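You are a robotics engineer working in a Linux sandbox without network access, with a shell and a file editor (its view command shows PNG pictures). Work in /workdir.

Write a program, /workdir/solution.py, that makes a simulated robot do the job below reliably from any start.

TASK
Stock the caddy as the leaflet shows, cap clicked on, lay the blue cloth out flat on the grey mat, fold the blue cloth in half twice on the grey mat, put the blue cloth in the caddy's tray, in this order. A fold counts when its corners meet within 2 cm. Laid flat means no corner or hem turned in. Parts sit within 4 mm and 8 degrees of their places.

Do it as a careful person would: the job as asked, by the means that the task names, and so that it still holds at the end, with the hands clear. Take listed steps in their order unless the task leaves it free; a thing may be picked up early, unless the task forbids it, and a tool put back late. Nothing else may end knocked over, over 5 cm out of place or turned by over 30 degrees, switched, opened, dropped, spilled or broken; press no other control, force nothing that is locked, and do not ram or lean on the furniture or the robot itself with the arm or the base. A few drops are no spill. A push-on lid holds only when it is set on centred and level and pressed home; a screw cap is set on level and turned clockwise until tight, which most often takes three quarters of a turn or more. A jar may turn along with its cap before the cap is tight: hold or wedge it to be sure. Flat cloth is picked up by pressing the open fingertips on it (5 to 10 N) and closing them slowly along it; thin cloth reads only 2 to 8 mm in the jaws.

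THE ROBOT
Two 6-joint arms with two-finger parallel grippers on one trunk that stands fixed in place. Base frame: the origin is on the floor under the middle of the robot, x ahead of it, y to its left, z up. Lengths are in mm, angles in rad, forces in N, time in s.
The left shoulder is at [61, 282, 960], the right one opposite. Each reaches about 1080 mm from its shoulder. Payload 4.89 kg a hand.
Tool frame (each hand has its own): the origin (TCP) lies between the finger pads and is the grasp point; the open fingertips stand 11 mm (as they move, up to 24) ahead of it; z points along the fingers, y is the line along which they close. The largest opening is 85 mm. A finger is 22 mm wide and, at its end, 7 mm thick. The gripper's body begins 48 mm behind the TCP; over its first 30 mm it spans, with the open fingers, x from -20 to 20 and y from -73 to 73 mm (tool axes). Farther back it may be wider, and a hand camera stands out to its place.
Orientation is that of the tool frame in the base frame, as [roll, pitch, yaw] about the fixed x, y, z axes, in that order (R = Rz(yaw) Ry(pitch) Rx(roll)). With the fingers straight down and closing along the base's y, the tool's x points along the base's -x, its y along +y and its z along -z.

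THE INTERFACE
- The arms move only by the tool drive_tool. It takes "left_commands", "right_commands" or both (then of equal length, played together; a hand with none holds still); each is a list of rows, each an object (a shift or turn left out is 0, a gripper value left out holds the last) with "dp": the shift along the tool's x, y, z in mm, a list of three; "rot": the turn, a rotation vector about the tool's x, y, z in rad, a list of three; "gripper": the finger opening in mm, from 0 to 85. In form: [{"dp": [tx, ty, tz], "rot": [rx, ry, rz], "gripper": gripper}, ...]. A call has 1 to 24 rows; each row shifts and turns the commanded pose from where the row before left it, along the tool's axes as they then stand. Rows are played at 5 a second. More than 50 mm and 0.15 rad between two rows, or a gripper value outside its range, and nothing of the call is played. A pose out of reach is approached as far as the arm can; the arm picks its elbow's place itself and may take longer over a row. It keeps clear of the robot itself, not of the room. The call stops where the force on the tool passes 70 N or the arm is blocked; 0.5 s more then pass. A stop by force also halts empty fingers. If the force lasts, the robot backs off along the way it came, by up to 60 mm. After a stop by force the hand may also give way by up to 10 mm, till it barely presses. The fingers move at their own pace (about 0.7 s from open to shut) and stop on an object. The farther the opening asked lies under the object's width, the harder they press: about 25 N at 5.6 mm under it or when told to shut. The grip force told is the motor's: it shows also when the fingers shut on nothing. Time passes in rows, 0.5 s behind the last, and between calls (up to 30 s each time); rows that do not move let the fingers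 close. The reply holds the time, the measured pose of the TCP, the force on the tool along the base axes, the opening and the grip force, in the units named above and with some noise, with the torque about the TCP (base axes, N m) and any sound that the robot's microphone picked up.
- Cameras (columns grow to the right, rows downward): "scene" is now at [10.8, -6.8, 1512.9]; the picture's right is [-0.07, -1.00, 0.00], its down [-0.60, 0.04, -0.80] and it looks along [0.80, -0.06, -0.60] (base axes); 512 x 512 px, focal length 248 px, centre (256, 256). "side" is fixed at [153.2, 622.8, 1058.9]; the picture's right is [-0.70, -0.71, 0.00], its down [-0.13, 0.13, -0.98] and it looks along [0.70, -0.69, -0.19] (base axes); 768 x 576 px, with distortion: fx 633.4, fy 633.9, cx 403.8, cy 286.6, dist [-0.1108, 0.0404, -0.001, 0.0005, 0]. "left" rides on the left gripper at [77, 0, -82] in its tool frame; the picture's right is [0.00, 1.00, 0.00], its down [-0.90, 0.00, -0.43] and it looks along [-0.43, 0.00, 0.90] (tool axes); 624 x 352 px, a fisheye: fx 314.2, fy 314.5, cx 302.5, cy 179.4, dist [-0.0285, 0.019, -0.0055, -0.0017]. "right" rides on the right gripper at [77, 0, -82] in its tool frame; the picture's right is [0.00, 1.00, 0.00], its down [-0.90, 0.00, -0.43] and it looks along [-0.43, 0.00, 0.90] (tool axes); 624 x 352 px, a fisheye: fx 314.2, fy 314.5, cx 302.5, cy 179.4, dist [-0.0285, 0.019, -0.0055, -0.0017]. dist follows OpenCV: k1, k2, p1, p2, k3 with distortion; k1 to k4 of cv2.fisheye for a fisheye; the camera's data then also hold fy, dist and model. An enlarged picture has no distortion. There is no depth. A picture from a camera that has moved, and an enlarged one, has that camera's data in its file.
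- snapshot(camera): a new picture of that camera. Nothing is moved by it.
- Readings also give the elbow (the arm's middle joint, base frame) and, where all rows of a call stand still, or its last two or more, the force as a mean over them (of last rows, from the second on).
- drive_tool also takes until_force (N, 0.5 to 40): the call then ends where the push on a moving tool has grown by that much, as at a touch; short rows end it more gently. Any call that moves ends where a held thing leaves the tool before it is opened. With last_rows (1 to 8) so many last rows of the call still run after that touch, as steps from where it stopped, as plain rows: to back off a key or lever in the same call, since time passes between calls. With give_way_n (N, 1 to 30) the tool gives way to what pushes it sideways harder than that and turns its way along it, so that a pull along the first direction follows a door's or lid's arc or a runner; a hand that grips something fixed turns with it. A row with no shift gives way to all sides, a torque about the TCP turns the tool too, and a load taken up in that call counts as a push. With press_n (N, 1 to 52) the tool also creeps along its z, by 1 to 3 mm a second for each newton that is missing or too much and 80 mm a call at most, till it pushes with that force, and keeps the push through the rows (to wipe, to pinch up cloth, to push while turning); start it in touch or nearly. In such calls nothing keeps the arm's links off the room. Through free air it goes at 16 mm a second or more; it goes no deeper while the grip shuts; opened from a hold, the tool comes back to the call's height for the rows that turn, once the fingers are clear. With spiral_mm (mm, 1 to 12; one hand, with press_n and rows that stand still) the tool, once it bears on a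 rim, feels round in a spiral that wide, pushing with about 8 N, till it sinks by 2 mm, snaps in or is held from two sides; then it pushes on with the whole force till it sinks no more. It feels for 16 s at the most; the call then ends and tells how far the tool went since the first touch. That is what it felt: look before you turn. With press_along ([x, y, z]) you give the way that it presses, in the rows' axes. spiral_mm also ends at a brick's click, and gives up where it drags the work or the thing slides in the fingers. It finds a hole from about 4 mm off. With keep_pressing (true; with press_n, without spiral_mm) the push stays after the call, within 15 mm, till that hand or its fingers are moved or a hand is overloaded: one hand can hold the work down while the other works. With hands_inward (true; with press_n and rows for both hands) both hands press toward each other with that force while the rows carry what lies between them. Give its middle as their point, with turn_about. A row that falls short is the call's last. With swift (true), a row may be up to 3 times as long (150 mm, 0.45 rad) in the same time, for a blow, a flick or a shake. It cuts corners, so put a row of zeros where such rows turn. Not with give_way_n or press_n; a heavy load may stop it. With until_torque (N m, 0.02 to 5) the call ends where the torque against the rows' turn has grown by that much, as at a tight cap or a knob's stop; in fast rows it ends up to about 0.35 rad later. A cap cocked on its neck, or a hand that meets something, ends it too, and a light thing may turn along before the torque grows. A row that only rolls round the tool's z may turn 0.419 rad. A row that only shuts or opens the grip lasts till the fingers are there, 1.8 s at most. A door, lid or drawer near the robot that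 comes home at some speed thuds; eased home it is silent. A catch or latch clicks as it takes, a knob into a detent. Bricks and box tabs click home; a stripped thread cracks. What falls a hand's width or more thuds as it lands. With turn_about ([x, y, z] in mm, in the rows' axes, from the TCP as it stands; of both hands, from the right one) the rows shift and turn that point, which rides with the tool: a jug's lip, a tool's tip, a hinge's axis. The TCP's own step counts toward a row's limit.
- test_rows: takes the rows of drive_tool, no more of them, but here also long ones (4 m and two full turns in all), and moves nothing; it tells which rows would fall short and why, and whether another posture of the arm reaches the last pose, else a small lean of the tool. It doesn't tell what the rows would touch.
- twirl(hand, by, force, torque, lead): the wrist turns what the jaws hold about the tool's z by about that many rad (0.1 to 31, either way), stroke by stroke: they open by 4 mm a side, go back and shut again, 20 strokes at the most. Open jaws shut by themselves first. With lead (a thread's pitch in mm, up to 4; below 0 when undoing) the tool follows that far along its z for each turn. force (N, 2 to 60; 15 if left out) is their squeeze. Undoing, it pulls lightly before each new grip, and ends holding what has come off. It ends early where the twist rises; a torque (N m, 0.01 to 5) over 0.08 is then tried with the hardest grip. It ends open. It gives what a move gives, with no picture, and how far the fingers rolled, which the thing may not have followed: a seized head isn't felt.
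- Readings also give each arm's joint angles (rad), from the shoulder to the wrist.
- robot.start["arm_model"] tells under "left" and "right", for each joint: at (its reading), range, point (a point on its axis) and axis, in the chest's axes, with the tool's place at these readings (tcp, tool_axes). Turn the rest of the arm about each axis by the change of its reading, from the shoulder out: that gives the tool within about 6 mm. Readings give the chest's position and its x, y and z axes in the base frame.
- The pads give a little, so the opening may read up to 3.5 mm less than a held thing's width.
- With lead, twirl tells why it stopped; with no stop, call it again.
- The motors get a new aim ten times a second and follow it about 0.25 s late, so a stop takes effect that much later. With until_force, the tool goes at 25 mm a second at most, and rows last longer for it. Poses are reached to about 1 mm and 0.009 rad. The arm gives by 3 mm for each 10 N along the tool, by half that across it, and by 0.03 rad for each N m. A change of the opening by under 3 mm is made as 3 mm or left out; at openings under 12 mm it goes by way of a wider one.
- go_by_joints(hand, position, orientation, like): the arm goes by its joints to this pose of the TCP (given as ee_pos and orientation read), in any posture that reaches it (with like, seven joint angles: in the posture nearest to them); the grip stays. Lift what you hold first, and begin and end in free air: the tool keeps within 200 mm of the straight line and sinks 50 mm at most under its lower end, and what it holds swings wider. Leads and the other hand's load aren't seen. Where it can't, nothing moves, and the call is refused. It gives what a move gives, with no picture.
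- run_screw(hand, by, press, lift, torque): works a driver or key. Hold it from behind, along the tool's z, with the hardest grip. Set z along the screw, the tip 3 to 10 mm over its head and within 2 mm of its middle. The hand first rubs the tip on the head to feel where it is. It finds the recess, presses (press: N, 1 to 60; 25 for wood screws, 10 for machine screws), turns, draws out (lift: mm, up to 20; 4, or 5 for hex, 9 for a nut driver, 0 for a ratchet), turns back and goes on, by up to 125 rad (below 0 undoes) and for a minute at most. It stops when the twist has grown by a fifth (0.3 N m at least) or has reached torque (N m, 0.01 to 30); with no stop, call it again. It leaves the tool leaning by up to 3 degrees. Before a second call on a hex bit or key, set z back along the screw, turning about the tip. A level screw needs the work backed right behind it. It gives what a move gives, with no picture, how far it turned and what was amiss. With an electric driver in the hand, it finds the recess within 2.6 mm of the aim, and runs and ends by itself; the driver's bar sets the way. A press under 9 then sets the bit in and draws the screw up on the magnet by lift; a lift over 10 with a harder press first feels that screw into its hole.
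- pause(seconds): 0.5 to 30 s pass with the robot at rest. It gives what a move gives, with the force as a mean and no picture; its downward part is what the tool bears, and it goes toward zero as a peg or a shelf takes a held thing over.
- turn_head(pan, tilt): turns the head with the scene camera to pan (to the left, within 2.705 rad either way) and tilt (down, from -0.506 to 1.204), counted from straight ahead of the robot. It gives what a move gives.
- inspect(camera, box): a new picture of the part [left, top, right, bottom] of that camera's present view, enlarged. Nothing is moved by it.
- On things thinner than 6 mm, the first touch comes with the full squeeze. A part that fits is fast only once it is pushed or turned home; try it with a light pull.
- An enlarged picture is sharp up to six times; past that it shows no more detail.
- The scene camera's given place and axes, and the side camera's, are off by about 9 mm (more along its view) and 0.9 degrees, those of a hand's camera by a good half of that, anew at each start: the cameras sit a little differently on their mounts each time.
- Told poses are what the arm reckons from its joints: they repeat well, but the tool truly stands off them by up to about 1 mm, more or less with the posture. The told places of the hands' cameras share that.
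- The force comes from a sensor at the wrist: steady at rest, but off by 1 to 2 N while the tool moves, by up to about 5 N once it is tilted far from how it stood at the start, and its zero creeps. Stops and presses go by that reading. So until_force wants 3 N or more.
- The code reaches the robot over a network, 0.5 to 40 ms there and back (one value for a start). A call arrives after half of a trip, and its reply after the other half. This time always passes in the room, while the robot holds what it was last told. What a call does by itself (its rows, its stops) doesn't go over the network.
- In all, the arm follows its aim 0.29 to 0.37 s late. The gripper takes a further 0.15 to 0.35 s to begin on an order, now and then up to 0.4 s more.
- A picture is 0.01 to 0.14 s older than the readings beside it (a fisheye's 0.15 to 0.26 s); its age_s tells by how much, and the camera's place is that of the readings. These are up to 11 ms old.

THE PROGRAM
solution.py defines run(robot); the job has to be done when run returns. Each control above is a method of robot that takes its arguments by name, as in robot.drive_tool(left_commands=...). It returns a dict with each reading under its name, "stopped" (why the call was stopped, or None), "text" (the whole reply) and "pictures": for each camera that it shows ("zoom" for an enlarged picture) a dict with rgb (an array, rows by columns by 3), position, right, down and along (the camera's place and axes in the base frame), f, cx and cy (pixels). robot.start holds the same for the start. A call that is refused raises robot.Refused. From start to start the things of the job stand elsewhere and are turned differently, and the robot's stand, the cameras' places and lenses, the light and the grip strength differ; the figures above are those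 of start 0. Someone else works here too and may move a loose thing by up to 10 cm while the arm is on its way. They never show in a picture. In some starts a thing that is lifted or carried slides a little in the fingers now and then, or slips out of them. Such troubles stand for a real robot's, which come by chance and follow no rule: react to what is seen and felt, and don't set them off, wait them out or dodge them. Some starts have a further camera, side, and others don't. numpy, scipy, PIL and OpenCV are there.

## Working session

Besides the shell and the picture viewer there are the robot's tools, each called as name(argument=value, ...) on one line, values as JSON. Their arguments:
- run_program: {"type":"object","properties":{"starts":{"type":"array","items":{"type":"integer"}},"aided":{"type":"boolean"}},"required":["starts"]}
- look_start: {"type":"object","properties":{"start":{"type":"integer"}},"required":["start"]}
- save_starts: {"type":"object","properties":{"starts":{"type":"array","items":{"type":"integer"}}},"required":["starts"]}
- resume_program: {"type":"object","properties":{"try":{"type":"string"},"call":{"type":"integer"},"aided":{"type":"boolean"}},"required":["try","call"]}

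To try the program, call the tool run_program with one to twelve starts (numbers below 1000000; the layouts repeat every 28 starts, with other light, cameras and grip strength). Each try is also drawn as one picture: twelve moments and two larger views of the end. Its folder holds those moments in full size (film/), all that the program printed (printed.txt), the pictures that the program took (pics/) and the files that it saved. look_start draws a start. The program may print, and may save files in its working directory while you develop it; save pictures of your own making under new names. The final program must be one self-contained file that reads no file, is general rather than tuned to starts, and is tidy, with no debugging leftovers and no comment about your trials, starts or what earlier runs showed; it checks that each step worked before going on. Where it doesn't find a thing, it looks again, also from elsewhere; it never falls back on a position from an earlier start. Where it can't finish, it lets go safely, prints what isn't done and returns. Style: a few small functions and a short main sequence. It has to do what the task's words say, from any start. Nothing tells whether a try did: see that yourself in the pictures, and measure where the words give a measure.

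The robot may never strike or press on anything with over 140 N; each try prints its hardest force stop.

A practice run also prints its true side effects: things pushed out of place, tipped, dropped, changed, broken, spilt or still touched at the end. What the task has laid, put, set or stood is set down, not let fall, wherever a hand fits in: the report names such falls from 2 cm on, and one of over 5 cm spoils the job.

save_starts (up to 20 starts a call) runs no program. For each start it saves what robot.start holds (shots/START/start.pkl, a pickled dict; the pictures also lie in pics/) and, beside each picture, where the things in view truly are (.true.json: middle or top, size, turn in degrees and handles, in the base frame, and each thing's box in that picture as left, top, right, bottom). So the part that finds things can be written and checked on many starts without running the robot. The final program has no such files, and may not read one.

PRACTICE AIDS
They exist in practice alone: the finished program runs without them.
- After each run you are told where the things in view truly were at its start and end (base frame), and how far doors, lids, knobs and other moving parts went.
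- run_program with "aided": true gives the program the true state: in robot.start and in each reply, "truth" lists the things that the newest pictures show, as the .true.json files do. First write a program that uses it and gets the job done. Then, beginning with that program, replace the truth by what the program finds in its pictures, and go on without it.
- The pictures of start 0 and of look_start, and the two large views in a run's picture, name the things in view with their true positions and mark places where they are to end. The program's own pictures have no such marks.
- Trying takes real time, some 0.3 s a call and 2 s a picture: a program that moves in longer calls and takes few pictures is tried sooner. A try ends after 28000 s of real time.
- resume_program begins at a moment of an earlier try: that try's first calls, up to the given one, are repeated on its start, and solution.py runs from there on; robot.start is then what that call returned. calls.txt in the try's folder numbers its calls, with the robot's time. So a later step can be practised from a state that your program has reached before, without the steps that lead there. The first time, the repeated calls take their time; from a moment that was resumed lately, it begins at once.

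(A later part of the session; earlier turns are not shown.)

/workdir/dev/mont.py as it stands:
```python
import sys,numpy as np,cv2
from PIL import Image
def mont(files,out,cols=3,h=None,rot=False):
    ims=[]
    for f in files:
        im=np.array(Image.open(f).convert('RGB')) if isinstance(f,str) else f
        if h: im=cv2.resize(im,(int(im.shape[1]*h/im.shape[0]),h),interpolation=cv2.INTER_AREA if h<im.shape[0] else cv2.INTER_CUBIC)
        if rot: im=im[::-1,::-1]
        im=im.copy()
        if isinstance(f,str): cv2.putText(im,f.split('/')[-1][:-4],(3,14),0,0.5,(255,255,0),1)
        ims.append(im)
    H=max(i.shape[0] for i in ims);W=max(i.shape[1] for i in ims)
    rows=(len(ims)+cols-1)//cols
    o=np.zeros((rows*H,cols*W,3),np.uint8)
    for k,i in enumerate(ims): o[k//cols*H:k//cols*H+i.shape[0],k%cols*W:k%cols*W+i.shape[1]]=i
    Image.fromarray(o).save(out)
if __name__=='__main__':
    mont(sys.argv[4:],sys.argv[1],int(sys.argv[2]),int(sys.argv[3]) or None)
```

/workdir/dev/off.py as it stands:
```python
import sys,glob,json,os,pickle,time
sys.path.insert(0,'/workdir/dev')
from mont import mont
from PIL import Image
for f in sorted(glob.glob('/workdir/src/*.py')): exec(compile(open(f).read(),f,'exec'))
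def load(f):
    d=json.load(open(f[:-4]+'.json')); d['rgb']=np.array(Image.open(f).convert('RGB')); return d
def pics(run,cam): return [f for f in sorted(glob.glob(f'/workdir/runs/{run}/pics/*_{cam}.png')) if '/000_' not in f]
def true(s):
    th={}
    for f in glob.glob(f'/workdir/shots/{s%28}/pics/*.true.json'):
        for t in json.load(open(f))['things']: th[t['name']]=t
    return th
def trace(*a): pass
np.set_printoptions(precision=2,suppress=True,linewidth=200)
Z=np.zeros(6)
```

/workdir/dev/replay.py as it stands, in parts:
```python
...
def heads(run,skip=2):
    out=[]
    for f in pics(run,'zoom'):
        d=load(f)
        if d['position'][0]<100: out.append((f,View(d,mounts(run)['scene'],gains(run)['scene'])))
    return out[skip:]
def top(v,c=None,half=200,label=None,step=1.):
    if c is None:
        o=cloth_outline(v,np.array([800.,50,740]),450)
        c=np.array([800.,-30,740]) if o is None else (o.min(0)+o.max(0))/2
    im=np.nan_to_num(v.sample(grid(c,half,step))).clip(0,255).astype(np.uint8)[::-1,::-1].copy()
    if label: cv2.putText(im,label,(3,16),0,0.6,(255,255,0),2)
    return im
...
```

View /tmp/a.png

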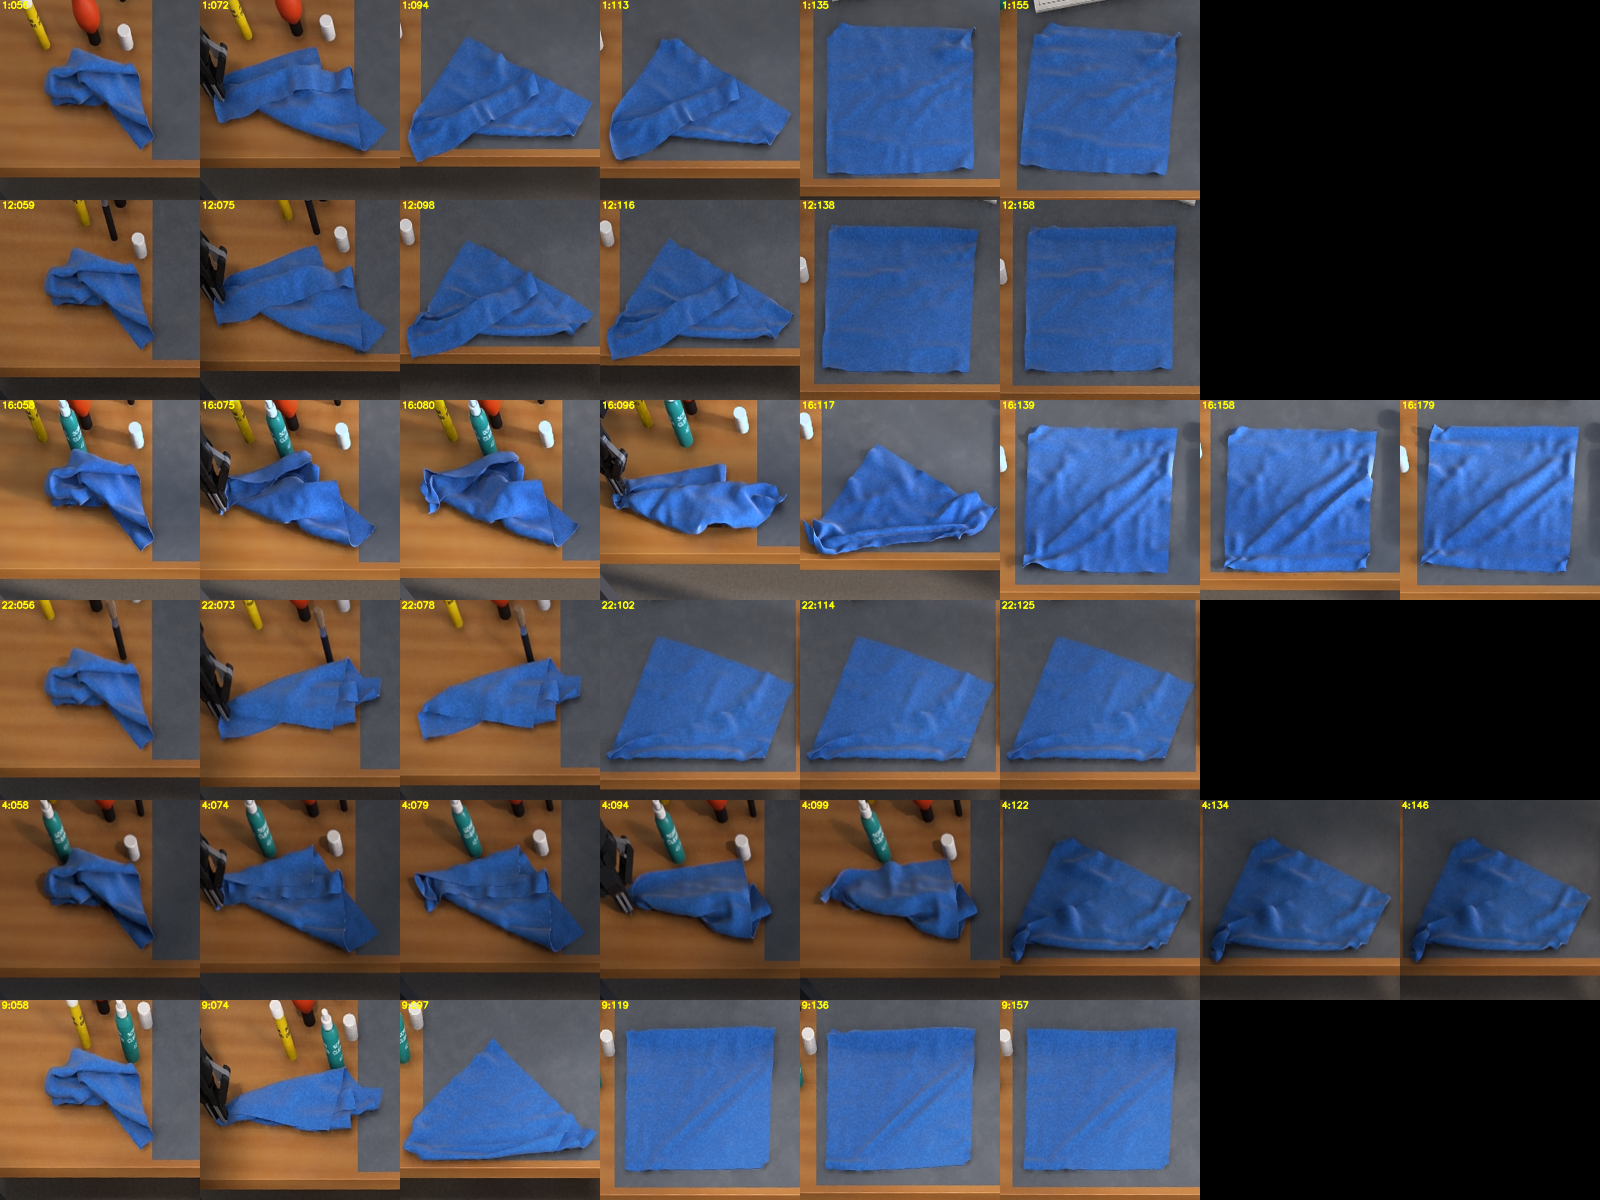

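```bash
cd /workdir; cat > /tmp/t.py <<'E'
exec(open('dev/off.py').read()); exec(open('dev/replay.py').read())
ims=[]
for s in (1,12,16,9):
    r=f'015_start{s}'; H=heads(r)
    ims+=[top(v,half=170,step=0.85,label=f'{s}:'+f[-12:-9]) for f,v in H[-2:]]
mont(ims,'/tmp/a.png',4,400)
E
python3 /tmp/t.py; for s in 1 12 16 9; do echo == $s; grep -E "^## (state|pinch|stretch)|!!" runs/015_start$s/log.txt | sed -E "s/the force on the tool changed[^|]*/FORCE/; s/\{'stopped in.*//" | cut -c1-110 | tail -n 9; done; grep -E "^[0-9]+ .* drive" runs/015_start12/log.txt | grep -A1 "until_force=3" | cut -c1-200 | tail -2
```

```text
== 1
## state 2 0.590 [118.02 368.35 253.33 333.96] [56.31 74.59 10.22 26.29]
## pinch {'left': (8.7, 3.5), 'right': (2.4, 3.1)}
101 205.3 drive left=12 right=12 until_force=3 l[783.4, 109.1, 1073.5] F[-0.7, -0.8, -0.6] w1.5 g16.0 r[783.9,
## stretch 246.201 270.305 280.000
## state 3 1.012 [282.44 290.31 303.76 295.12] [ 6.55  3.49 17.58  7.92]
## pinch {'left': (3.9, 6.7), 'right': (2.4, 20.6)}
119 252.7 drive left=9 right=9 until_force=3 l[784.1, 106.6, 1074.2] F[-0.3, -2.6, -0.4] w2.7 g4.4 r[785.2, -1
## stretch 255.798 262.703 280.000
## state 4 0.989 [283.15 288.27 290.93 297.48] [ 4.47  4.97 21.56  9.36]
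== 12
## state 2 0.556 [205.69 297.46 247.53 189.53] [33.89 45.71  5.18 21.82]
## pinch {'left': (2.3, 15.5), 'right': (2.9, 8.7)}
102 212.6 drive left=8 right=8 until_force=3 l[785.2, 108.4, 1074.5] F[-0.1, -1.7, -0.2] w2.3 g15.7 r[785.3, -
## stretch 258.073 269.523 280.000
## state 3 1.014 [290.99 294.21 291.01 293.77] [3.98 3.73 4.76 4.87]
## pinch {'left': (2.3, 14.9), 'right': (7.5, 16.0)}
120 252.2 drive left=9 right=9 until_force=3 l[785.7, 105.3, 1074.3] F[0.0, -1.3, -0.3] w2.3 g14.8 r[785.6, -1
## stretch 255.552 261.004 280.000
## state 4 1.008 [287.6  294.17 288.09 295.37] [4.6  3.26 6.61 4.42]
== 16
## state 3 0.989 [290.77 293.06 284.68 287.71] [ 2.4   4.93  7.79 11.84]
## pinch {'left': (2.9, 42.6), 'right': (1.6, 29.7)}
119 270.4 drive left=9 right=9 until_force=3 l[786.6, 107.4, 1074.5] F[0.0, -2.6, -0.3] w2.9 g43.0 r[786.4, -1
## stretch 255.478 263.080 280.000
## state 4 0.975 [280.09 295.47 287.2  286.02] [5.65 8.33 8.42 7.05]
## pinch {'left': (1.9, 39.8), 'right': (2.4, 37.2)}
137 314.3 drive left=8 right=8 until_force=3 l[786.2, 107.6, 1074.2] F[0.3, -1.9, 0.1] w1.9 g39.7 r[784.6, -15
## stretch 257.260 263.289 280.000
## state 5 0.999 [295.76 294.72 277.46 293.57] [6.02 2.21 4.65 4.8 ]
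== 9
86 181.0 drive left=12 right=12 until_force=3 l[784.7, 105.4, 1074.3] F[-0.3, -0.7, -1.2] w1.9 g28.9 r[784.0, 
## stretch 245.924 259.124 280.000
## state 2 0.978 [286.33 294.72 282.23 286.62] [10.57  4.83  3.13  3.58]
## pinch {'left': (4.9, 2.9), 'right': (0.0, 23.5)}
## state 3 0.962 [277.93 293.34 281.11 288.48] [9.88 6.82 6.76 6.68]
## pinch {'left': (2.4, 28.8), 'right': (5.9, 8.4)}
119 260.2 drive left=11 right=11 until_force=3 l[783.7, 104.5, 1073.1] F[0.6, -2.2, 0.3] w2.4 g28.7 r[784.9, -
## stretch 249.080 258.837 280.000
## state 4 0.977 [286.67 281.18 297.23 282.75] [2.69 9.43 3.2  3.07]
120 252.2 drive left=9 right=9 until_force=3 l[785.7, 105.3, 1074.3] F[0.0, -1.3, -0.3] w2.3 g14.8 r[785.6, -155.8, 1074.7] F[0.2, 2.0, -0.3] w2.9 g6.3 !! stopped in row 5 (left hand): the force on th
121 257.7 drive left=24 right=24 l[850.1, 102.1, 821.3] F[-0.6, -0.7, -0.2] w2.3 g14.6 r[850.7, -156.8, 821.6] F[0.4, 0.8, 0.4] w2.9 g7.0
```

View /tmp/a.png

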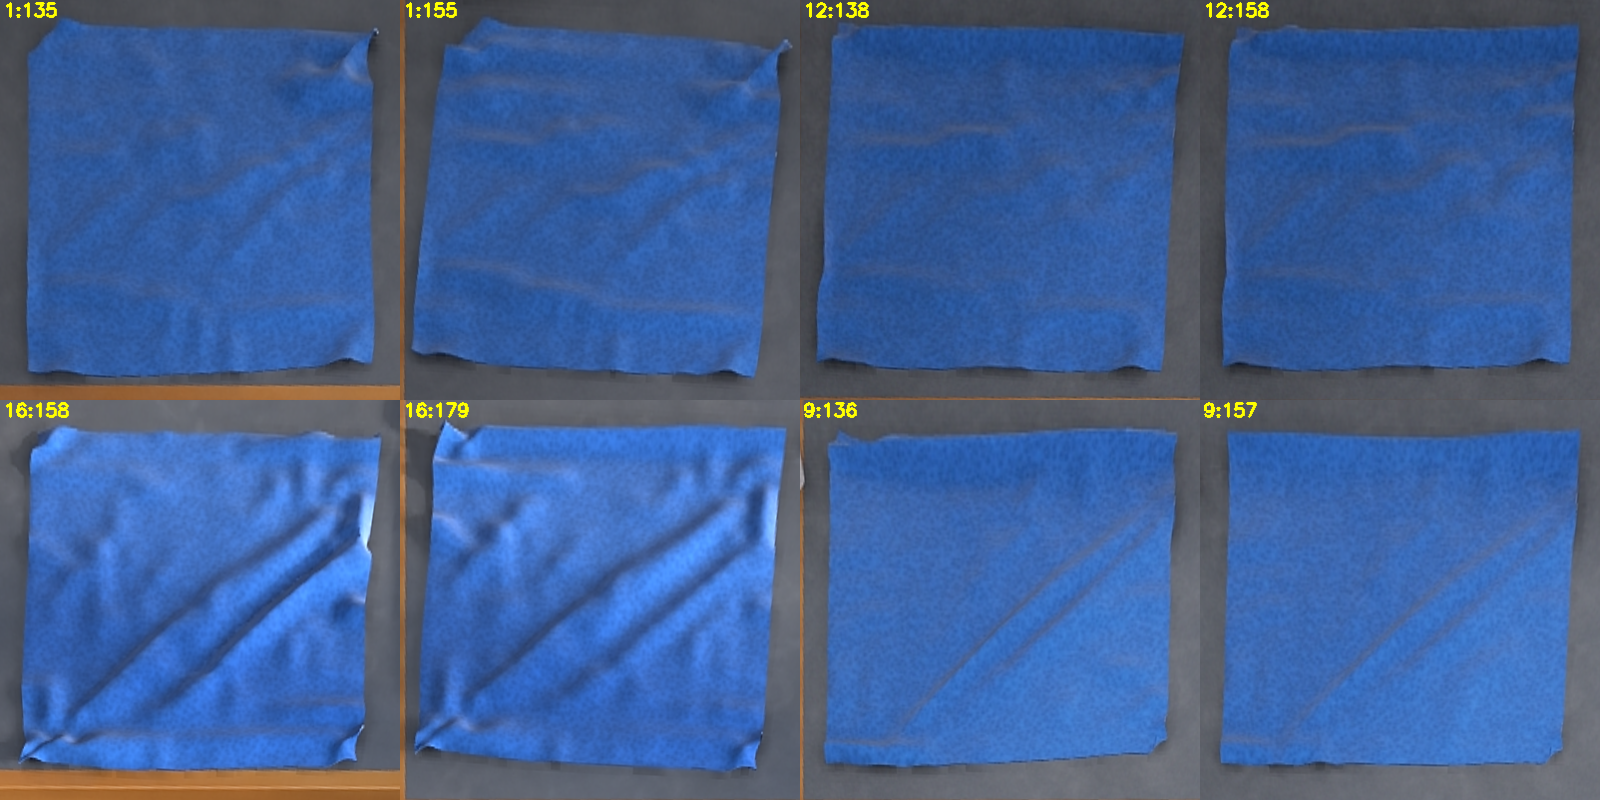

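```bash
cd /workdir; wc -l src/* dev/*; cat src/00_head* src/10_geometry* src/20_rig*
```

```text
   10 src/00_head.py
  106 src/10_geometry.py
  147 src/20_rig.py
   96 src/30_calib.py
  169 src/40_parts.py
   60 src/45_caddy.py
  173 src/50_room.py
  294 src/60_stock.py
   93 src/70_seecloth.py
  198 src/75_cloth.py
  137 dev/base.py
    3 dev/brief.sh
    5 dev/build.sh
    6 dev/ed.py
   18 dev/mont.py
   45 dev/mounts010.pkl
   16 dev/off.py
   32 dev/replay.py
   37 dev/spy.py
 1645 total
import copy
from collections import namedtuple

import cv2
import numpy as np
from scipy import ndimage
from scipy.optimize import least_squares
from scipy.spatial.transform import Rotation

MAT_SIDE = 400.0
# ---------------------------------------------------------------- geometry

UP = np.array([0.0, 0.0, 1.0])
Pose = namedtuple("Pose", "p R")
Place = namedtuple("Place", "centre angle")     # a point on the table and a heading


def unit(v):
    v = np.asarray(v, float)
    return v / np.linalg.norm(v, axis=-1, keepdims=True)


def heading(angle):
    return np.array([np.cos(angle), np.sin(angle), 0.0])


def angle_of(v):
    return float(np.arctan2(v[1], v[0]))


def wrap(angle, period=2 * np.pi):
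    return (angle + period / 2) % period - period / 2


def turn(vector):
    return Rotation.from_rotvec(vector).as_matrix()


def at_height(p, z):
    return np.array([p[0], p[1], z], float)


def placed(place, local):
    """Points given in a place's own frame, in the base frame."""
    return place.centre + np.asarray(local, float) @ turn(UP * place.angle).T


def facing_down(yaw, lean=0.0):
    """Tool axes with the fingers down. At yaw 0 they close along y and the camera looks ahead;
    lean swings the fingers about their closing line, away from the camera."""
    return turn(UP * yaw) @ turn([0, np.pi - lean, 0])


def tipped(R, angle, toward):
    """Tool axes R with the fingers swung toward a level direction."""
    return turn(angle * np.cross(toward, UP)) @ R


def grid(centre, half, step):
    """Level points round a centre; rows run along x, columns along y."""
    dx, dy = np.meshgrid(*(np.arange(-h, h + step / 2, step) for h in np.broadcast_to(half, 2)), indexing="ij")
    return centre + np.stack([dx, dy, 0 * dx], -1)


# ---------------------------------------------------------------- pictures

class View:
    """A picture and its camera, corrected by `mount` (shift and turn in the camera's own axes) and colour gains."""

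    def __init__(self, data, mount, gains=1.0):
        self.data = data
        self.rgb = (np.asarray(data["rgb"]) * gains).astype(np.float32)
        self.told = Rotation.from_matrix(np.column_stack([data[k] for k in ("right", "down", "along")])).as_matrix()
        self.seat(mount)

    def seat(self, mount):
        self.position = np.asarray(self.data["position"], float) + self.told @ mount[:3]
        self.axes = self.told @ turn(mount[3:])

    def project(self, points):
        d = self.data
        x, y, z = np.moveaxis((np.asarray(points) - self.position) @ self.axes, -1, 0)
        if d.get("model") == "fisheye":
            r = np.hypot(x, y) + 1e-9
            a = np.minimum(np.arctan2(r, z), 1.6)
            scale = a * np.polyval([*d["dist"][::-1], 1.0], a * a) / r
        else:
            scale = 1 / np.maximum(z, 1e-3)
        return np.stack([d["cx"] + d["f"] * scale * x, d["cy"] + d.get("fy", d["f"]) * scale * y], -1) - 0.5

    def sample(self, points, image=None):
        """The picture's values at points in space; NaN outside it."""
        image = self.rgb if image is None else image
        uv = np.clip(self.project(points), -9, 9999).astype(np.float32)
        count = uv.size // 2
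        flat = np.resize(uv.reshape(-1, 2), (-(-count // 1024), 1024, 2))
        values = cv2.remap(image, flat, None, cv2.INTER_LINEAR, borderValue=(np.nan,) * 4)
        return values.reshape(-1, *image.shape[2:])[:count].reshape(uv.shape[:-1] + image.shape[2:])

    def onto(self, points, z):
        """Where the sight lines through points meet the level z."""
        rays = np.asarray(points) - self.position
        return self.position + rays * ((z - self.position[2]) / rays[..., 2])[..., None]

    def pixel_size(self, points):
        return np.linalg.norm(np.asarray(points) - self.position, axis=-1) / self.data["f"]


def largest(mask):
    count, labels, stats, _ = cv2.connectedComponentsWithStats(mask.astype(np.uint8), connectivity=4)
    return labels == 1 + np.argmax(stats[1:, cv2.CC_STAT_AREA]) if count > 1 else np.zeros_like(mask, bool)


def opened(mask, size):
    disc = cv2.getStructuringElement(cv2.MORPH_ELLIPSE, (size, size))
    return cv2.morphologyEx(mask.astype(np.uint8), cv2.MORPH_OPEN, disc) > 0
# ---------------------------------------------------------------- the robot

HANDS = ("left", "right")
SIDE = {"left": 1.0, "right": -1.0}


class Trouble(Exception):
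    """A step has failed for good."""


def tip_ahead(opening):
    """How far the fingertips stand ahead of the TCP."""
    return 11 + 13 * (1 - (opening / 85.0) ** 2.6)


def yaw_of(R):
    return wrap(angle_of(R[:, 1]) - np.pi / 2)


def raised(pose, dz):
    return Pose(pose.p + UP * dz, pose.R)


def between(a, b, t):
    """A pose on the way from a to b; the wrist never turns through its half-turn stop."""
    yaw_a, yaw_b = yaw_of(a.R), yaw_of(b.R)
    A, B = turn(-UP * yaw_a) @ a.R, turn(-UP * yaw_b) @ b.R
    swing = Rotation.from_matrix(A.T @ B).as_rotvec()
    return Pose(a.p + t * (b.p - a.p), turn(UP * (yaw_a + t * (yaw_b - yaw_a))) @ A @ turn(t * swing))


def row_between(a, b):
    return {"dp": (a.R.T @ (b.p - a.p)).tolist(), "rot": Rotation.from_matrix(a.R.T @ b.R).as_rotvec().tolist()}


def slack(hand, pose):
    """How much reach the arm has to spare at a pose, in mm."""
    fingers = pose.R[:, 2]
    wrist = pose.p - 242 * fingers - [60, 420 * SIDE[hand], 960]
    swing = angle_of(wrist) + SIDE[hand] * np.arcsin(min(1, 127 / np.hypot(*wrist[:2])))
    normal = heading(swing + np.pi / 2)
    joint = wrist - 100 * unit(np.cross(fingers, normal))
    return 803 - np.linalg.norm(joint - normal * (joint @ normal))


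def rest_pose(hand):
    return Pose(np.array([600.0, 480 * SIDE[hand], 1100]), facing_down(0))


class Rig:
    """The robot, its latest readings and the seats of its cameras."""

    def __init__(self, robot):
        self.robot = robot
        self.reading = robot.start
        self.sounds = ""
        self.lenses = dict(robot.start["pictures"])
        self.seen_from = {hand: self.pose(hand) for hand in HANDS}
        self.mounts = {camera: np.zeros(6) for camera in ("scene", *HANDS)}
        self.gains = dict.fromkeys(self.mounts, 1.0)

    def pose(self, hand):
        return Pose(np.array(self.reading[hand + "_ee_pos"], float),
                    Rotation.from_euler("xyz", self.reading[hand + "_orientation"]).as_matrix())

    def width(self, hand):
        return self.reading[hand + "_gripper_width"]

    def squeeze(self, hand):
        return self.reading[hand + "_grasp_force"]

    def heard_click(self):
        return any(word in self.sounds for word in ("snap", "click"))

    def drive(self, rows, **options):
        """Plays rows, given for each hand; tells whether they ran to their end."""
        for k in range(0, len(next(iter(rows.values()))), 24):
            commands = {hand + "_commands": rows[hand][k:k + 24] for hand in rows}
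            self.reading = self.robot.drive_tool(**commands, **options)
            self.sounds += str(self.reading.get("heard", ""))
            if self.reading["stopped"]:
                return False
        return True

    def follow(self, *goals, step=40.0, grip=None, exact=False, **options):
        """Moves through goals, each a pose for one or both hands; tells whether the last was reached."""
        now = {hand: self.pose(hand) for hand in goals[0]}
        rows = {hand: [] for hand in now}
        for goal in goals:
            count = 1
            for hand, pose in goal.items():
                angle = 20 * np.linalg.norm(row_between(now[hand], between(now[hand], pose, 0.05))["rot"])
                count = max(count, np.linalg.norm(pose.p - now[hand].p) / step, angle / 0.13)
            for hand, pose in goal.items():
                way = [between(now[hand], pose, t) for t in np.linspace(0, 1, int(np.ceil(count)) + 1)]
                rows[hand] += [row_between(a, b) for a, b in zip(way, way[1:])]
            now = goal
        for hand in rows:
            rows[hand] += [{}] * (3 if exact else 0)
            if grip is not None:
                rows[hand][0]["gripper"] = float(grip)
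        if not self.drive(rows, **options):
            return False
        left = {hand: [row_between(self.pose(hand), pose), {}, {}] for hand, pose in now.items()}
        error = max(max(np.linalg.norm(row["dp"]), 100 * np.linalg.norm(row["rot"])) for row, _, _ in left.values())
        return error < 8 and (not exact or error < 0.5 or self.drive(left))

    def move(self, hand, *poses, **options):
        return self.follow(*({hand: pose} for pose in poses), **options)

    def grip(self, hands, opening):
        return self.drive({hand: [{"gripper": float(opening)}, {}] for hand in hands})

    def over(self, hand, pose, level):
        """The way to a pose: up to a level, across, and down."""
        now = self.pose(hand)
        return [Pose(at_height(now.p, max(level, now.p[2])), now.R)][:int(now.p[2] < level - 5)] + \
               [Pose(at_height(pose.p, max(level, pose.p[2])), pose.R), pose][:1 + int(pose.p[2] < level - 5)]

    def turn_head(self, pan, tilt):
        self.reading = self.robot.turn_head(pan=float(pan), tilt=float(tilt))
        self.look("scene")

    def lens(self, camera):
        """The camera as it stands now, with its last picture."""
        data = dict(self.lenses[camera])
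        if camera in HANDS:
            then, now = self.seen_from[camera], self.pose(camera)
            R = now.R @ then.R.T
            data.update({key: R @ data[key] for key in ("right", "down", "along")})
            data["position"] = now.p + R @ (np.asarray(data["position"]) - then.p)
        return View(data, self.mounts[camera], self.gains[camera])

    def look(self, camera, at=None):
        """A new picture; enlarged on the points `at`, if they are given."""
        if at is None:
            data = self.lenses[camera] = self.robot.snapshot(camera=camera)["pictures"][camera]
            if camera in HANDS:
                self.seen_from[camera] = self.pose(camera)
        else:
            lens = self.lens(camera)
            uv = lens.project(np.reshape(at, (-1, 3)))
            size = np.array(lens.rgb.shape[1::-1])
            low = np.clip(uv.min(0), 0, size - 60)
            box = np.r_[low, np.clip(uv.max(0), low + 60, size)]
            data = self.robot.inspect(camera=camera, box=[int(v) for v in box])["pictures"]["zoom"]
        return View(data, self.mounts[camera], self.gains[camera])
```

```bash
cd /workdir; cat src/70_seecloth* src/75_cloth*; cat /tmp/m2.py
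```

```text
# ---------------------------------------------------------------- seeing the cloth

CLOTH_SIDE = 290.0
Corner = namedtuple("Corner", "p inward angle index")


def cloth_outline(view, centre, reach):
    """The cloth's outline on the table, counterclockwise, as points 2 mm apart; None if it doesn't show."""
    points = grid(centre + UP * 2, reach, 1.0)
    mask = ~opened(~largest(opened(painted("blue", view.sample(points)) > 0.5, 3)), 7)
    if mask.sum() < 400:
        return None
    ring = max(cv2.findContours(mask.astype(np.uint8), cv2.RETR_EXTERNAL, cv2.CHAIN_APPROX_NONE)[0], key=len)[:, 0]
    ring = ndimage.gaussian_filter1d(points[ring[:, 1], ring[:, 0]], 1.5, axis=0, mode="wrap") - UP * 2
    ring = ring[::1 if area_of(ring) > 0 else -1]
    run = np.r_[0, np.cumsum(np.linalg.norm(np.diff(ring, axis=0), axis=1))]
    return np.column_stack([np.interp(np.arange(0, run[-1], 2.0), run, values) for values in ring.T])


def area_of(outline):
    return np.cross(outline, np.roll(outline, -1, 0))[:, 2].sum() / 2


def corners_of(outline, widest=2.2, arm=14):
    """The places where an outline turns sharply outward."""
    before, after = (unit(np.roll(outline, k, 0) - outline + 1e-9) for k in (arm, -arm))
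    angles = np.arctan2(np.cross(after, before)[:, 2], np.sum(after * before, 1)) % (2 * np.pi)
    sharp = (angles == ndimage.minimum_filter1d(angles, 2 * arm + 1, mode="wrap")) & (angles < widest)
    return [Corner(outline[i], unit(before[i] + after[i]), angles[i], i) for i in np.flatnonzero(sharp)]


def see_cloth(rig, room, hands=HANDS):
    """The cloth's whole outline, seen from the head with the free hands out of the way."""
    def look_at(centre):
        rest(rig, *hands)
        outline = cloth_outline(rig.look("scene", at=grid(centre, 270, 270)), centre, 270)
        if outline is not None:
            room.cloth = at_height((outline.min(0) + outline.max(0)) / 2, room.level)
        return outline if outline is not None and abs(outline - centre).max() < 262 else None

    for _ in range(2):
        outline = look_at(room.cloth)
        if outline is not None:
            return outline
    for view, patch, reach in sightings(rig, room, room.cloth):
        outline = cloth_outline(view, patch, reach)
        if outline is not None:
            look_at(outline.mean(0))
            outline = look_at(room.cloth)
        if outline is not None:
            return outline
    raise Trouble("the cloth is not found")


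def free_hem(outline):
    """The two corners that most likely have a whole hem between them, counterclockwise; or None."""
    best, least = None, 45.0
    corners = corners_of(outline)
    for a in corners:
        for b in corners:
            length = np.linalg.norm(b.p - a.p)
            if 0.75 < length / CLOTH_SIDE < 1.1:
                between_them = np.roll(outline, -a.index, 0)[:(b.index - a.index) % len(outline)]
                bulge = np.cross(between_them - a.p, unit(b.p - a.p))[:, 2]
                fault = max(bulge.max(), -0.5 * bulge.min()) + 0.3 * abs(length - CLOTH_SIDE) + \
                    25 * (abs(a.angle - np.pi / 2) + abs(b.angle - np.pi / 2))
                trace("hem", a.p[:2], b.p[:2], length, a.angle, b.angle, bulge.min(), bulge.max(), fault)
                if fault < least:
                    best, least = (a, b), fault
    return best


def quad_of(outline):
    """The four-sided figure that fits an outline: its corners, counterclockwise, and for each
    how far the outline strays from it there."""
    box = cv2.boxPoints(cv2.minAreaRect(outline[:, :2].astype(np.float32)))
    quad = np.array([at_height(p, outline[0, 2]) for p in box])
    quad = quad[::1 if area_of(quad) > 0 else -1]
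    for _ in range(2):
        hems = unit(np.roll(quad, -1, 0) - quad)
        depth = np.cross(hems[:, None], outline - quad[:, None])[..., 2]
        nearest = np.argmin(depth, 0)
        lines = [cv2.fitLine(outline[nearest == k, :2].astype(np.float32), cv2.DIST_L1, 0, 0.01, 0.01)[:, 0]
                 if np.sum(nearest == k) > 9 else np.r_[hems[k, :2], quad[k, :2]] for k in range(4)]
        for k, (a, b) in enumerate(zip(np.roll(lines, 1, 0), lines)):
            quad[k, :2] = a[2:] + a[:2] * np.linalg.lstsq(np.c_[a[:2], -b[:2]], b[2:] - a[2:], rcond=None)[0][0]
    distances = np.linalg.norm(outline - quad[:, None], axis=-1)
    strays = [max(distances[k].min(), abs(depth.min(0))[np.argmin(distances, 0) == k].max(initial=0)) for k in range(4)]
    return quad, np.array(strays)


def sides_of(quad):
    return np.linalg.norm(np.roll(quad, -1, 0) - quad, axis=1)
# ---------------------------------------------------------------- handling the cloth

# A pinch is a point for the fingertips and a yaw; the cloth's ridge between the jaws runs along heading(yaw).
Pinch = namedtuple("Pinch", "p yaw")
PINCH_OPENING = 30.0


def pinch_pose(room, hand, pinch):
    """The hand's pose with its fingertips on the table at a pinch; None if that is out of reach or hemmed in."""
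    for lean in (0, 0.1, -0.1, 0.2, -0.2, 0.3, -0.3, 0.45, -0.45):
        R = facing_down(pinch.yaw, lean)
        pose = Pose(at_height(pinch.p, room.level + 11 * abs(np.sin(lean))) - tip_ahead(PINCH_OPENING) * R[:, 2], R)
        if slack(hand, raised(pose, 70)) > 3 and abs(pinch.yaw) < 2.65:
            return pose if clearance(pose, PINCH_OPENING, room.balls() + room.walls) > 3 else None
    return None


def carrying_pose(hand, pinch):
    """The hand's pose with its fingertips at a pinch in the air, leaning outward as far as the reach needs."""
    outward = unit(at_height(pinch.p - [60, 420 * SIDE[hand], 0], 0))
    for lean in np.arange(0, 1.0, 0.05):
        R = tipped(facing_down(pinch.yaw), lean, outward)
        pose = Pose(pinch.p - tip_ahead(0) * R[:, 2], R)
        if slack(hand, pose) > 8:
            break
    return pose


def pinch_of(rig, hand):
    pose = rig.pose(hand)
    return Pinch(pose.p + tip_ahead(0) * pose.R[:, 2], yaw_of(pose.R))


def hover(rig, room, pinches):
    """Brings the hands over their pinches; returns what each hand's camera sees round its pinch."""
    ways = {hand: rig.over(hand, raised(pinch_pose(room, hand, pinch), 70), room.level + HOVER)
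            for hand, pinch in pinches.items()}
    rig.follow(*({hand: way[min(k, len(way) - 1)] for hand, way in ways.items()}
                 for k in range(3)), grip=60, step=48, exact=True)
    return {hand: rig.look(hand, at=grid(pinch.p, 55, 55)) for hand, pinch in pinches.items()}


def holds_cloth(rig, *hands):
    return all(1.0 < rig.width(hand) < 14 for hand in hands) and "left the tool" not in str(rig.reading["stopped"])


def pinch_up(rig, room, pinches):
    """Presses the open fingertips on the cloth and closes them along it; tells whether each hand holds cloth."""
    poses = {hand: pinch_pose(room, hand, pinch) for hand, pinch in pinches.items()}
    if any(pose is None for pose in poses.values()):
        return False
    rig.follow({hand: raised(pose, 45) for hand, pose in poses.items()}, grip=PINCH_OPENING, exact=True)
    rig.follow({hand: raised(pose, 7) for hand, pose in poses.items()}, step=12)
    rig.drive({hand: [{}, {}] for hand in poses}, press_n=6)
    rig.drive({hand: [{"gripper": opening} for opening in (22, 14, 7, 0, 0)] for hand in poses}, press_n=6)
    trace("pinch", {hand: (rig.width(hand), rig.squeeze(hand)) for hand in poses})
    return holds_cloth(rig, *poses)


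def sweep(rig, *stops, step=22, **options):
    """Moves the pinching hands through stops, each a pinch for each hand; tells whether they still hold the cloth."""
    rig.follow(*({hand: carrying_pose(hand, pinch) for hand, pinch in stop.items()} for stop in stops), step=step, **options)
    return holds_cloth(rig, *stops[0])


def lifted(rig, room, hands, height):
    return {hand: Pinch(at_height(pinch_of(rig, hand).p, room.level + height), pinch_of(rig, hand).yaw) for hand in hands}


def abreast(middle, angle, span, yaws):
    """Pinches for both hands, a span apart on a line turned from the y axis by an angle."""
    return {hand: Pinch(middle + SIDE[hand] * span / 2 * heading(angle + np.pi / 2), yaws[hand] + angle) for hand in HANDS}


def stretch(rig, most):
    """Draws the hands apart till the cloth is taut between them; returns their span."""
    left, right = (pinch_of(rig, hand).p for hand in HANDS)
    way = unit(left - right) * (most - np.linalg.norm(left - right)) / 2
    rig.follow({hand: Pose(rig.pose(hand).p + SIDE[hand] * way, rig.pose(hand).R) for hand in HANDS}, step=1.5, until_force=3)
    span = np.linalg.norm(pinch_of(rig, "left").p - pinch_of(rig, "right").p)
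    trace("stretch", np.linalg.norm(left - right), span, most)
    return span - 3


def laying_way(end, travel, length, drag):
    """The way of a held edge that lays a hanging length of cloth down and drags it on to an end."""
    return [end - travel * back + UP * height for back, height in (
        (length + drag, length + 20), (length + drag - 10, length - 20), (drag + 10, 28), (5, 8), (0, 4))]


def release(rig, room, hands):
    """Opens the hands on the table and takes them up."""
    rig.drive({hand: [{"gripper": opening} for opening in (12, 24, 36, 36)] for hand in hands})
    rig.follow(*({hand: carrying_pose(hand, pinch) for hand, pinch in lifted(rig, room, hands, height).items()}
                 for height in (40, HOVER - 25)), step=25)


def give_up(rig, room, hands):
    """Lets down whatever of the cloth the hands still hold."""
    sweep(rig, lifted(rig, room, hands, 25), until_force=10)
    release(rig, room, hands)


def corner_near(view, corner):
    """A corner of the cloth as a close view shows it; None if it is no longer there."""
    outline = cloth_outline(view, corner.p, 60)
    found = [] if outline is None else [other for other in corners_of(outline, 2.4, 9)
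                                        if np.linalg.norm(other.p - corner.p) < 30 and other.inward @ corner.inward > 0.5]
    best = min(found, key=lambda other: (other.p - corner.p) @ corner.inward, default=None)
    trace("corner", corner.p[:2], best and best.p[:2] - corner.p[:2], best and best.angle)
    return best and corner._replace(p=best.p)


def pinch_corners(rig, room, corners, yaws, depth=21):
    """Pinches a corner with each hand, after a close look at it."""
    def pinches():
        return {hand: Pinch(corner.p + depth * corner.inward, yaws[hand]) for hand, corner in corners.items()}

    views = hover(rig, room, pinches())
    corners = {hand: corner_near(views[hand], corner) for hand, corner in corners.items()}
    return all(corners.values()) and pinch_up(rig, room, pinches())


def yaws_for(room, points, angle):
    """Yaws, counted from an angle, that put both hands' ridges on the line between two points."""
    yaws = {}
    for hand, p in points.items():
        usable = [yaw for yaw in (-SIDE[hand] * np.pi / 2, SIDE[hand] * np.pi / 2) if pinch_pose(room, hand, Pinch(p, yaw + angle))]
        if not usable:
            return None
        yaws[hand] = usable[0]
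    return yaws


def draw_out(rig, room, outline):
    """Lifts the cloth by a tip and trails it out on the table, still held; returns its outline, or None."""
    middle = outline.mean(0)
    for tip in sorted(corners_of(outline, 2.6), key=lambda c: 40 * c.angle - np.linalg.norm(c.p - middle)):
        yaw = wrap(angle_of(tip.inward), np.pi)
        if pinch_pose(room, "left", Pinch(tip.p + 24 * tip.inward, yaw)):
            break
    else:
        raise Trouble("the cloth is out of reach")
    end, length = placed(room.mat, (-95, 470, 0)), 1.33 * CLOTH_SIDE
    way = [{"left": Pinch(p, np.clip(yaw, -0.5, 0.5))} for p in laying_way(end, heading(room.mat.angle + np.pi / 2), length, 50)]
    if pinch_corners(rig, room, {"left": tip}, {"left": yaw}, 24) and sweep(rig, lifted(rig, room, ["left"], 250), *way):
        room.cloth = end - [0, length / 2, 0]
        return see_cloth(rig, room, ["right"])
    return None


def unravel(rig, room, outline):
    """Lays the cloth out doubled but askew, so that a whole hem shows: it is held by one corner,
    and by a hem near the opposite corner."""
    outline = draw_out(rig, room, outline)
    if outline is None:
        return give_up(rig, room, ["left"])
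    held = pinch_of(rig, "left")
    k = np.argmax(np.linalg.norm(outline - held.p, axis=1))
    trace("kite", outline[k], np.linalg.norm(outline[k] - held.p))
    if np.linalg.norm(outline[k] - held.p) < 1.12 * CLOTH_SIDE:
        return release(rig, room, ["left"])
    hem = np.roll(outline, -k, 0)[-V["P"] // 2 - 8:-V["P"] // 2 + 8]
    along = unit(hem[-1] - hem[0])
    pinch = Pinch(hem.mean(0) + 12 * np.cross(UP, along), angle_of(-along))
    hover(rig, room, {"right": pinch})
    if not pinch_up(rig, room, {"right": pinch}):
        return give_up(rig, room, HANDS)
    yaws, end = {"left": held.yaw, "right": np.pi / 2}, placed(room.mat, (-170, 70, 0))
    way = laying_way(end, -heading(room.mat.angle), 0.8 * CLOTH_SIDE, 25)
    span = np.linalg.norm(pinch.p - held.p)
    if sweep(rig, lifted(rig, room, HANDS, 200), abreast(at_height(end + [80, 0, 0], way[0][2] + 20), 0, span, yaws)):
        span = stretch(rig, 1.25 * CLOTH_SIDE)
        room.cloth = end + [110, 0, 0]
        if sweep(rig, *(abreast(p, 0, span, yaws) for p in way)):
            return release(rig, room, HANDS)
    give_up(rig, room, HANDS)


def spread(rig, room, a, b):
    """Lifts the cloth by the corners of a hem and lays it out on the mat, that hem leading."""
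    corners = dict(zip(HANDS, sorted((a, b), key=lambda corner: -corner.p[1])))
    angle = angle_of(corners["left"].p - corners["right"].p) - np.pi / 2
    yaws = yaws_for(room, {hand: corner.p + 21 * corner.inward for hand, corner in corners.items()}, angle)
    if not yaws:
        return False
    if pinch_corners(rig, room, corners, {hand: yaws[hand] + angle for hand in HANDS}):
        travel = heading(room.mat.angle) * (1 if b.p[1] > a.p[1] else -1)
        room.cloth = placed(room.mat, (-40, 25, 0))
        way = laying_way(room.cloth + travel * (CLOTH_SIDE / 2 - 12), travel, CLOTH_SIDE - 12, V["drag"])
        span = np.linalg.norm(pinch_of(rig, "left").p - pinch_of(rig, "right").p)
        if sweep(rig, lifted(rig, room, HANDS, 150), abreast(at_height(room.cloth, way[0][2] + 15), room.mat.angle, span, yaws)):
            span = stretch(rig, CLOTH_SIDE - 10)
            if sweep(rig, *(abreast(p, room.mat.angle, span, yaws) for p in way)):
                release(rig, room, HANDS)
                return True
    give_up(rig, room, HANDS)
    return True
V = {"P": 60, "drag": 25}
def run(robot):
    rig = Rig(Spy(robot))
    k = int(abs(robot.start["left_ee_pos"][0]) * 10) % 3
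    V["P"] = (60, 80, 100)[k]
    try:
        room = get_bearings(rig)
        trace("table", rig.mounts["scene"].round(5).tolist(), rig.mounts["left"].round(5).tolist(), rig.mounts["right"].round(5).tolist(), V)
        trace("gains", {k: np.round(v, 3).tolist() for k, v in rig.gains.items()})
        survey_caddy(rig, room)
        n = 0
        for attempt in range(6):
            outline = see_cloth(rig, room)
            quad, strays = quad_of(outline)
            trace("state", attempt, area_of(outline) / CLOTH_SIDE ** 2, sides_of(quad), strays)
            if n == 3: break
            hem = free_hem(outline)
            if area_of(outline) > 0.8 * CLOTH_SIDE ** 2:
                corners = corners_of(outline, 2.5)
                four = [min(corners, key=lambda c: np.linalg.norm(c.p - p)) for p in quad]
                i = np.argmin((quad + np.roll(quad, -1, 0))[:, 0] * (1 if n == 1 else -1))
                hem = four[i], four[(i + 1) % 4]
            if hem and spread(rig, room, *hem): n += 1
            else: unravel(rig, room, outline)
        print("done", V, rig.reading["time_s"])
    except Trouble as e:
        print("trouble", e)
```

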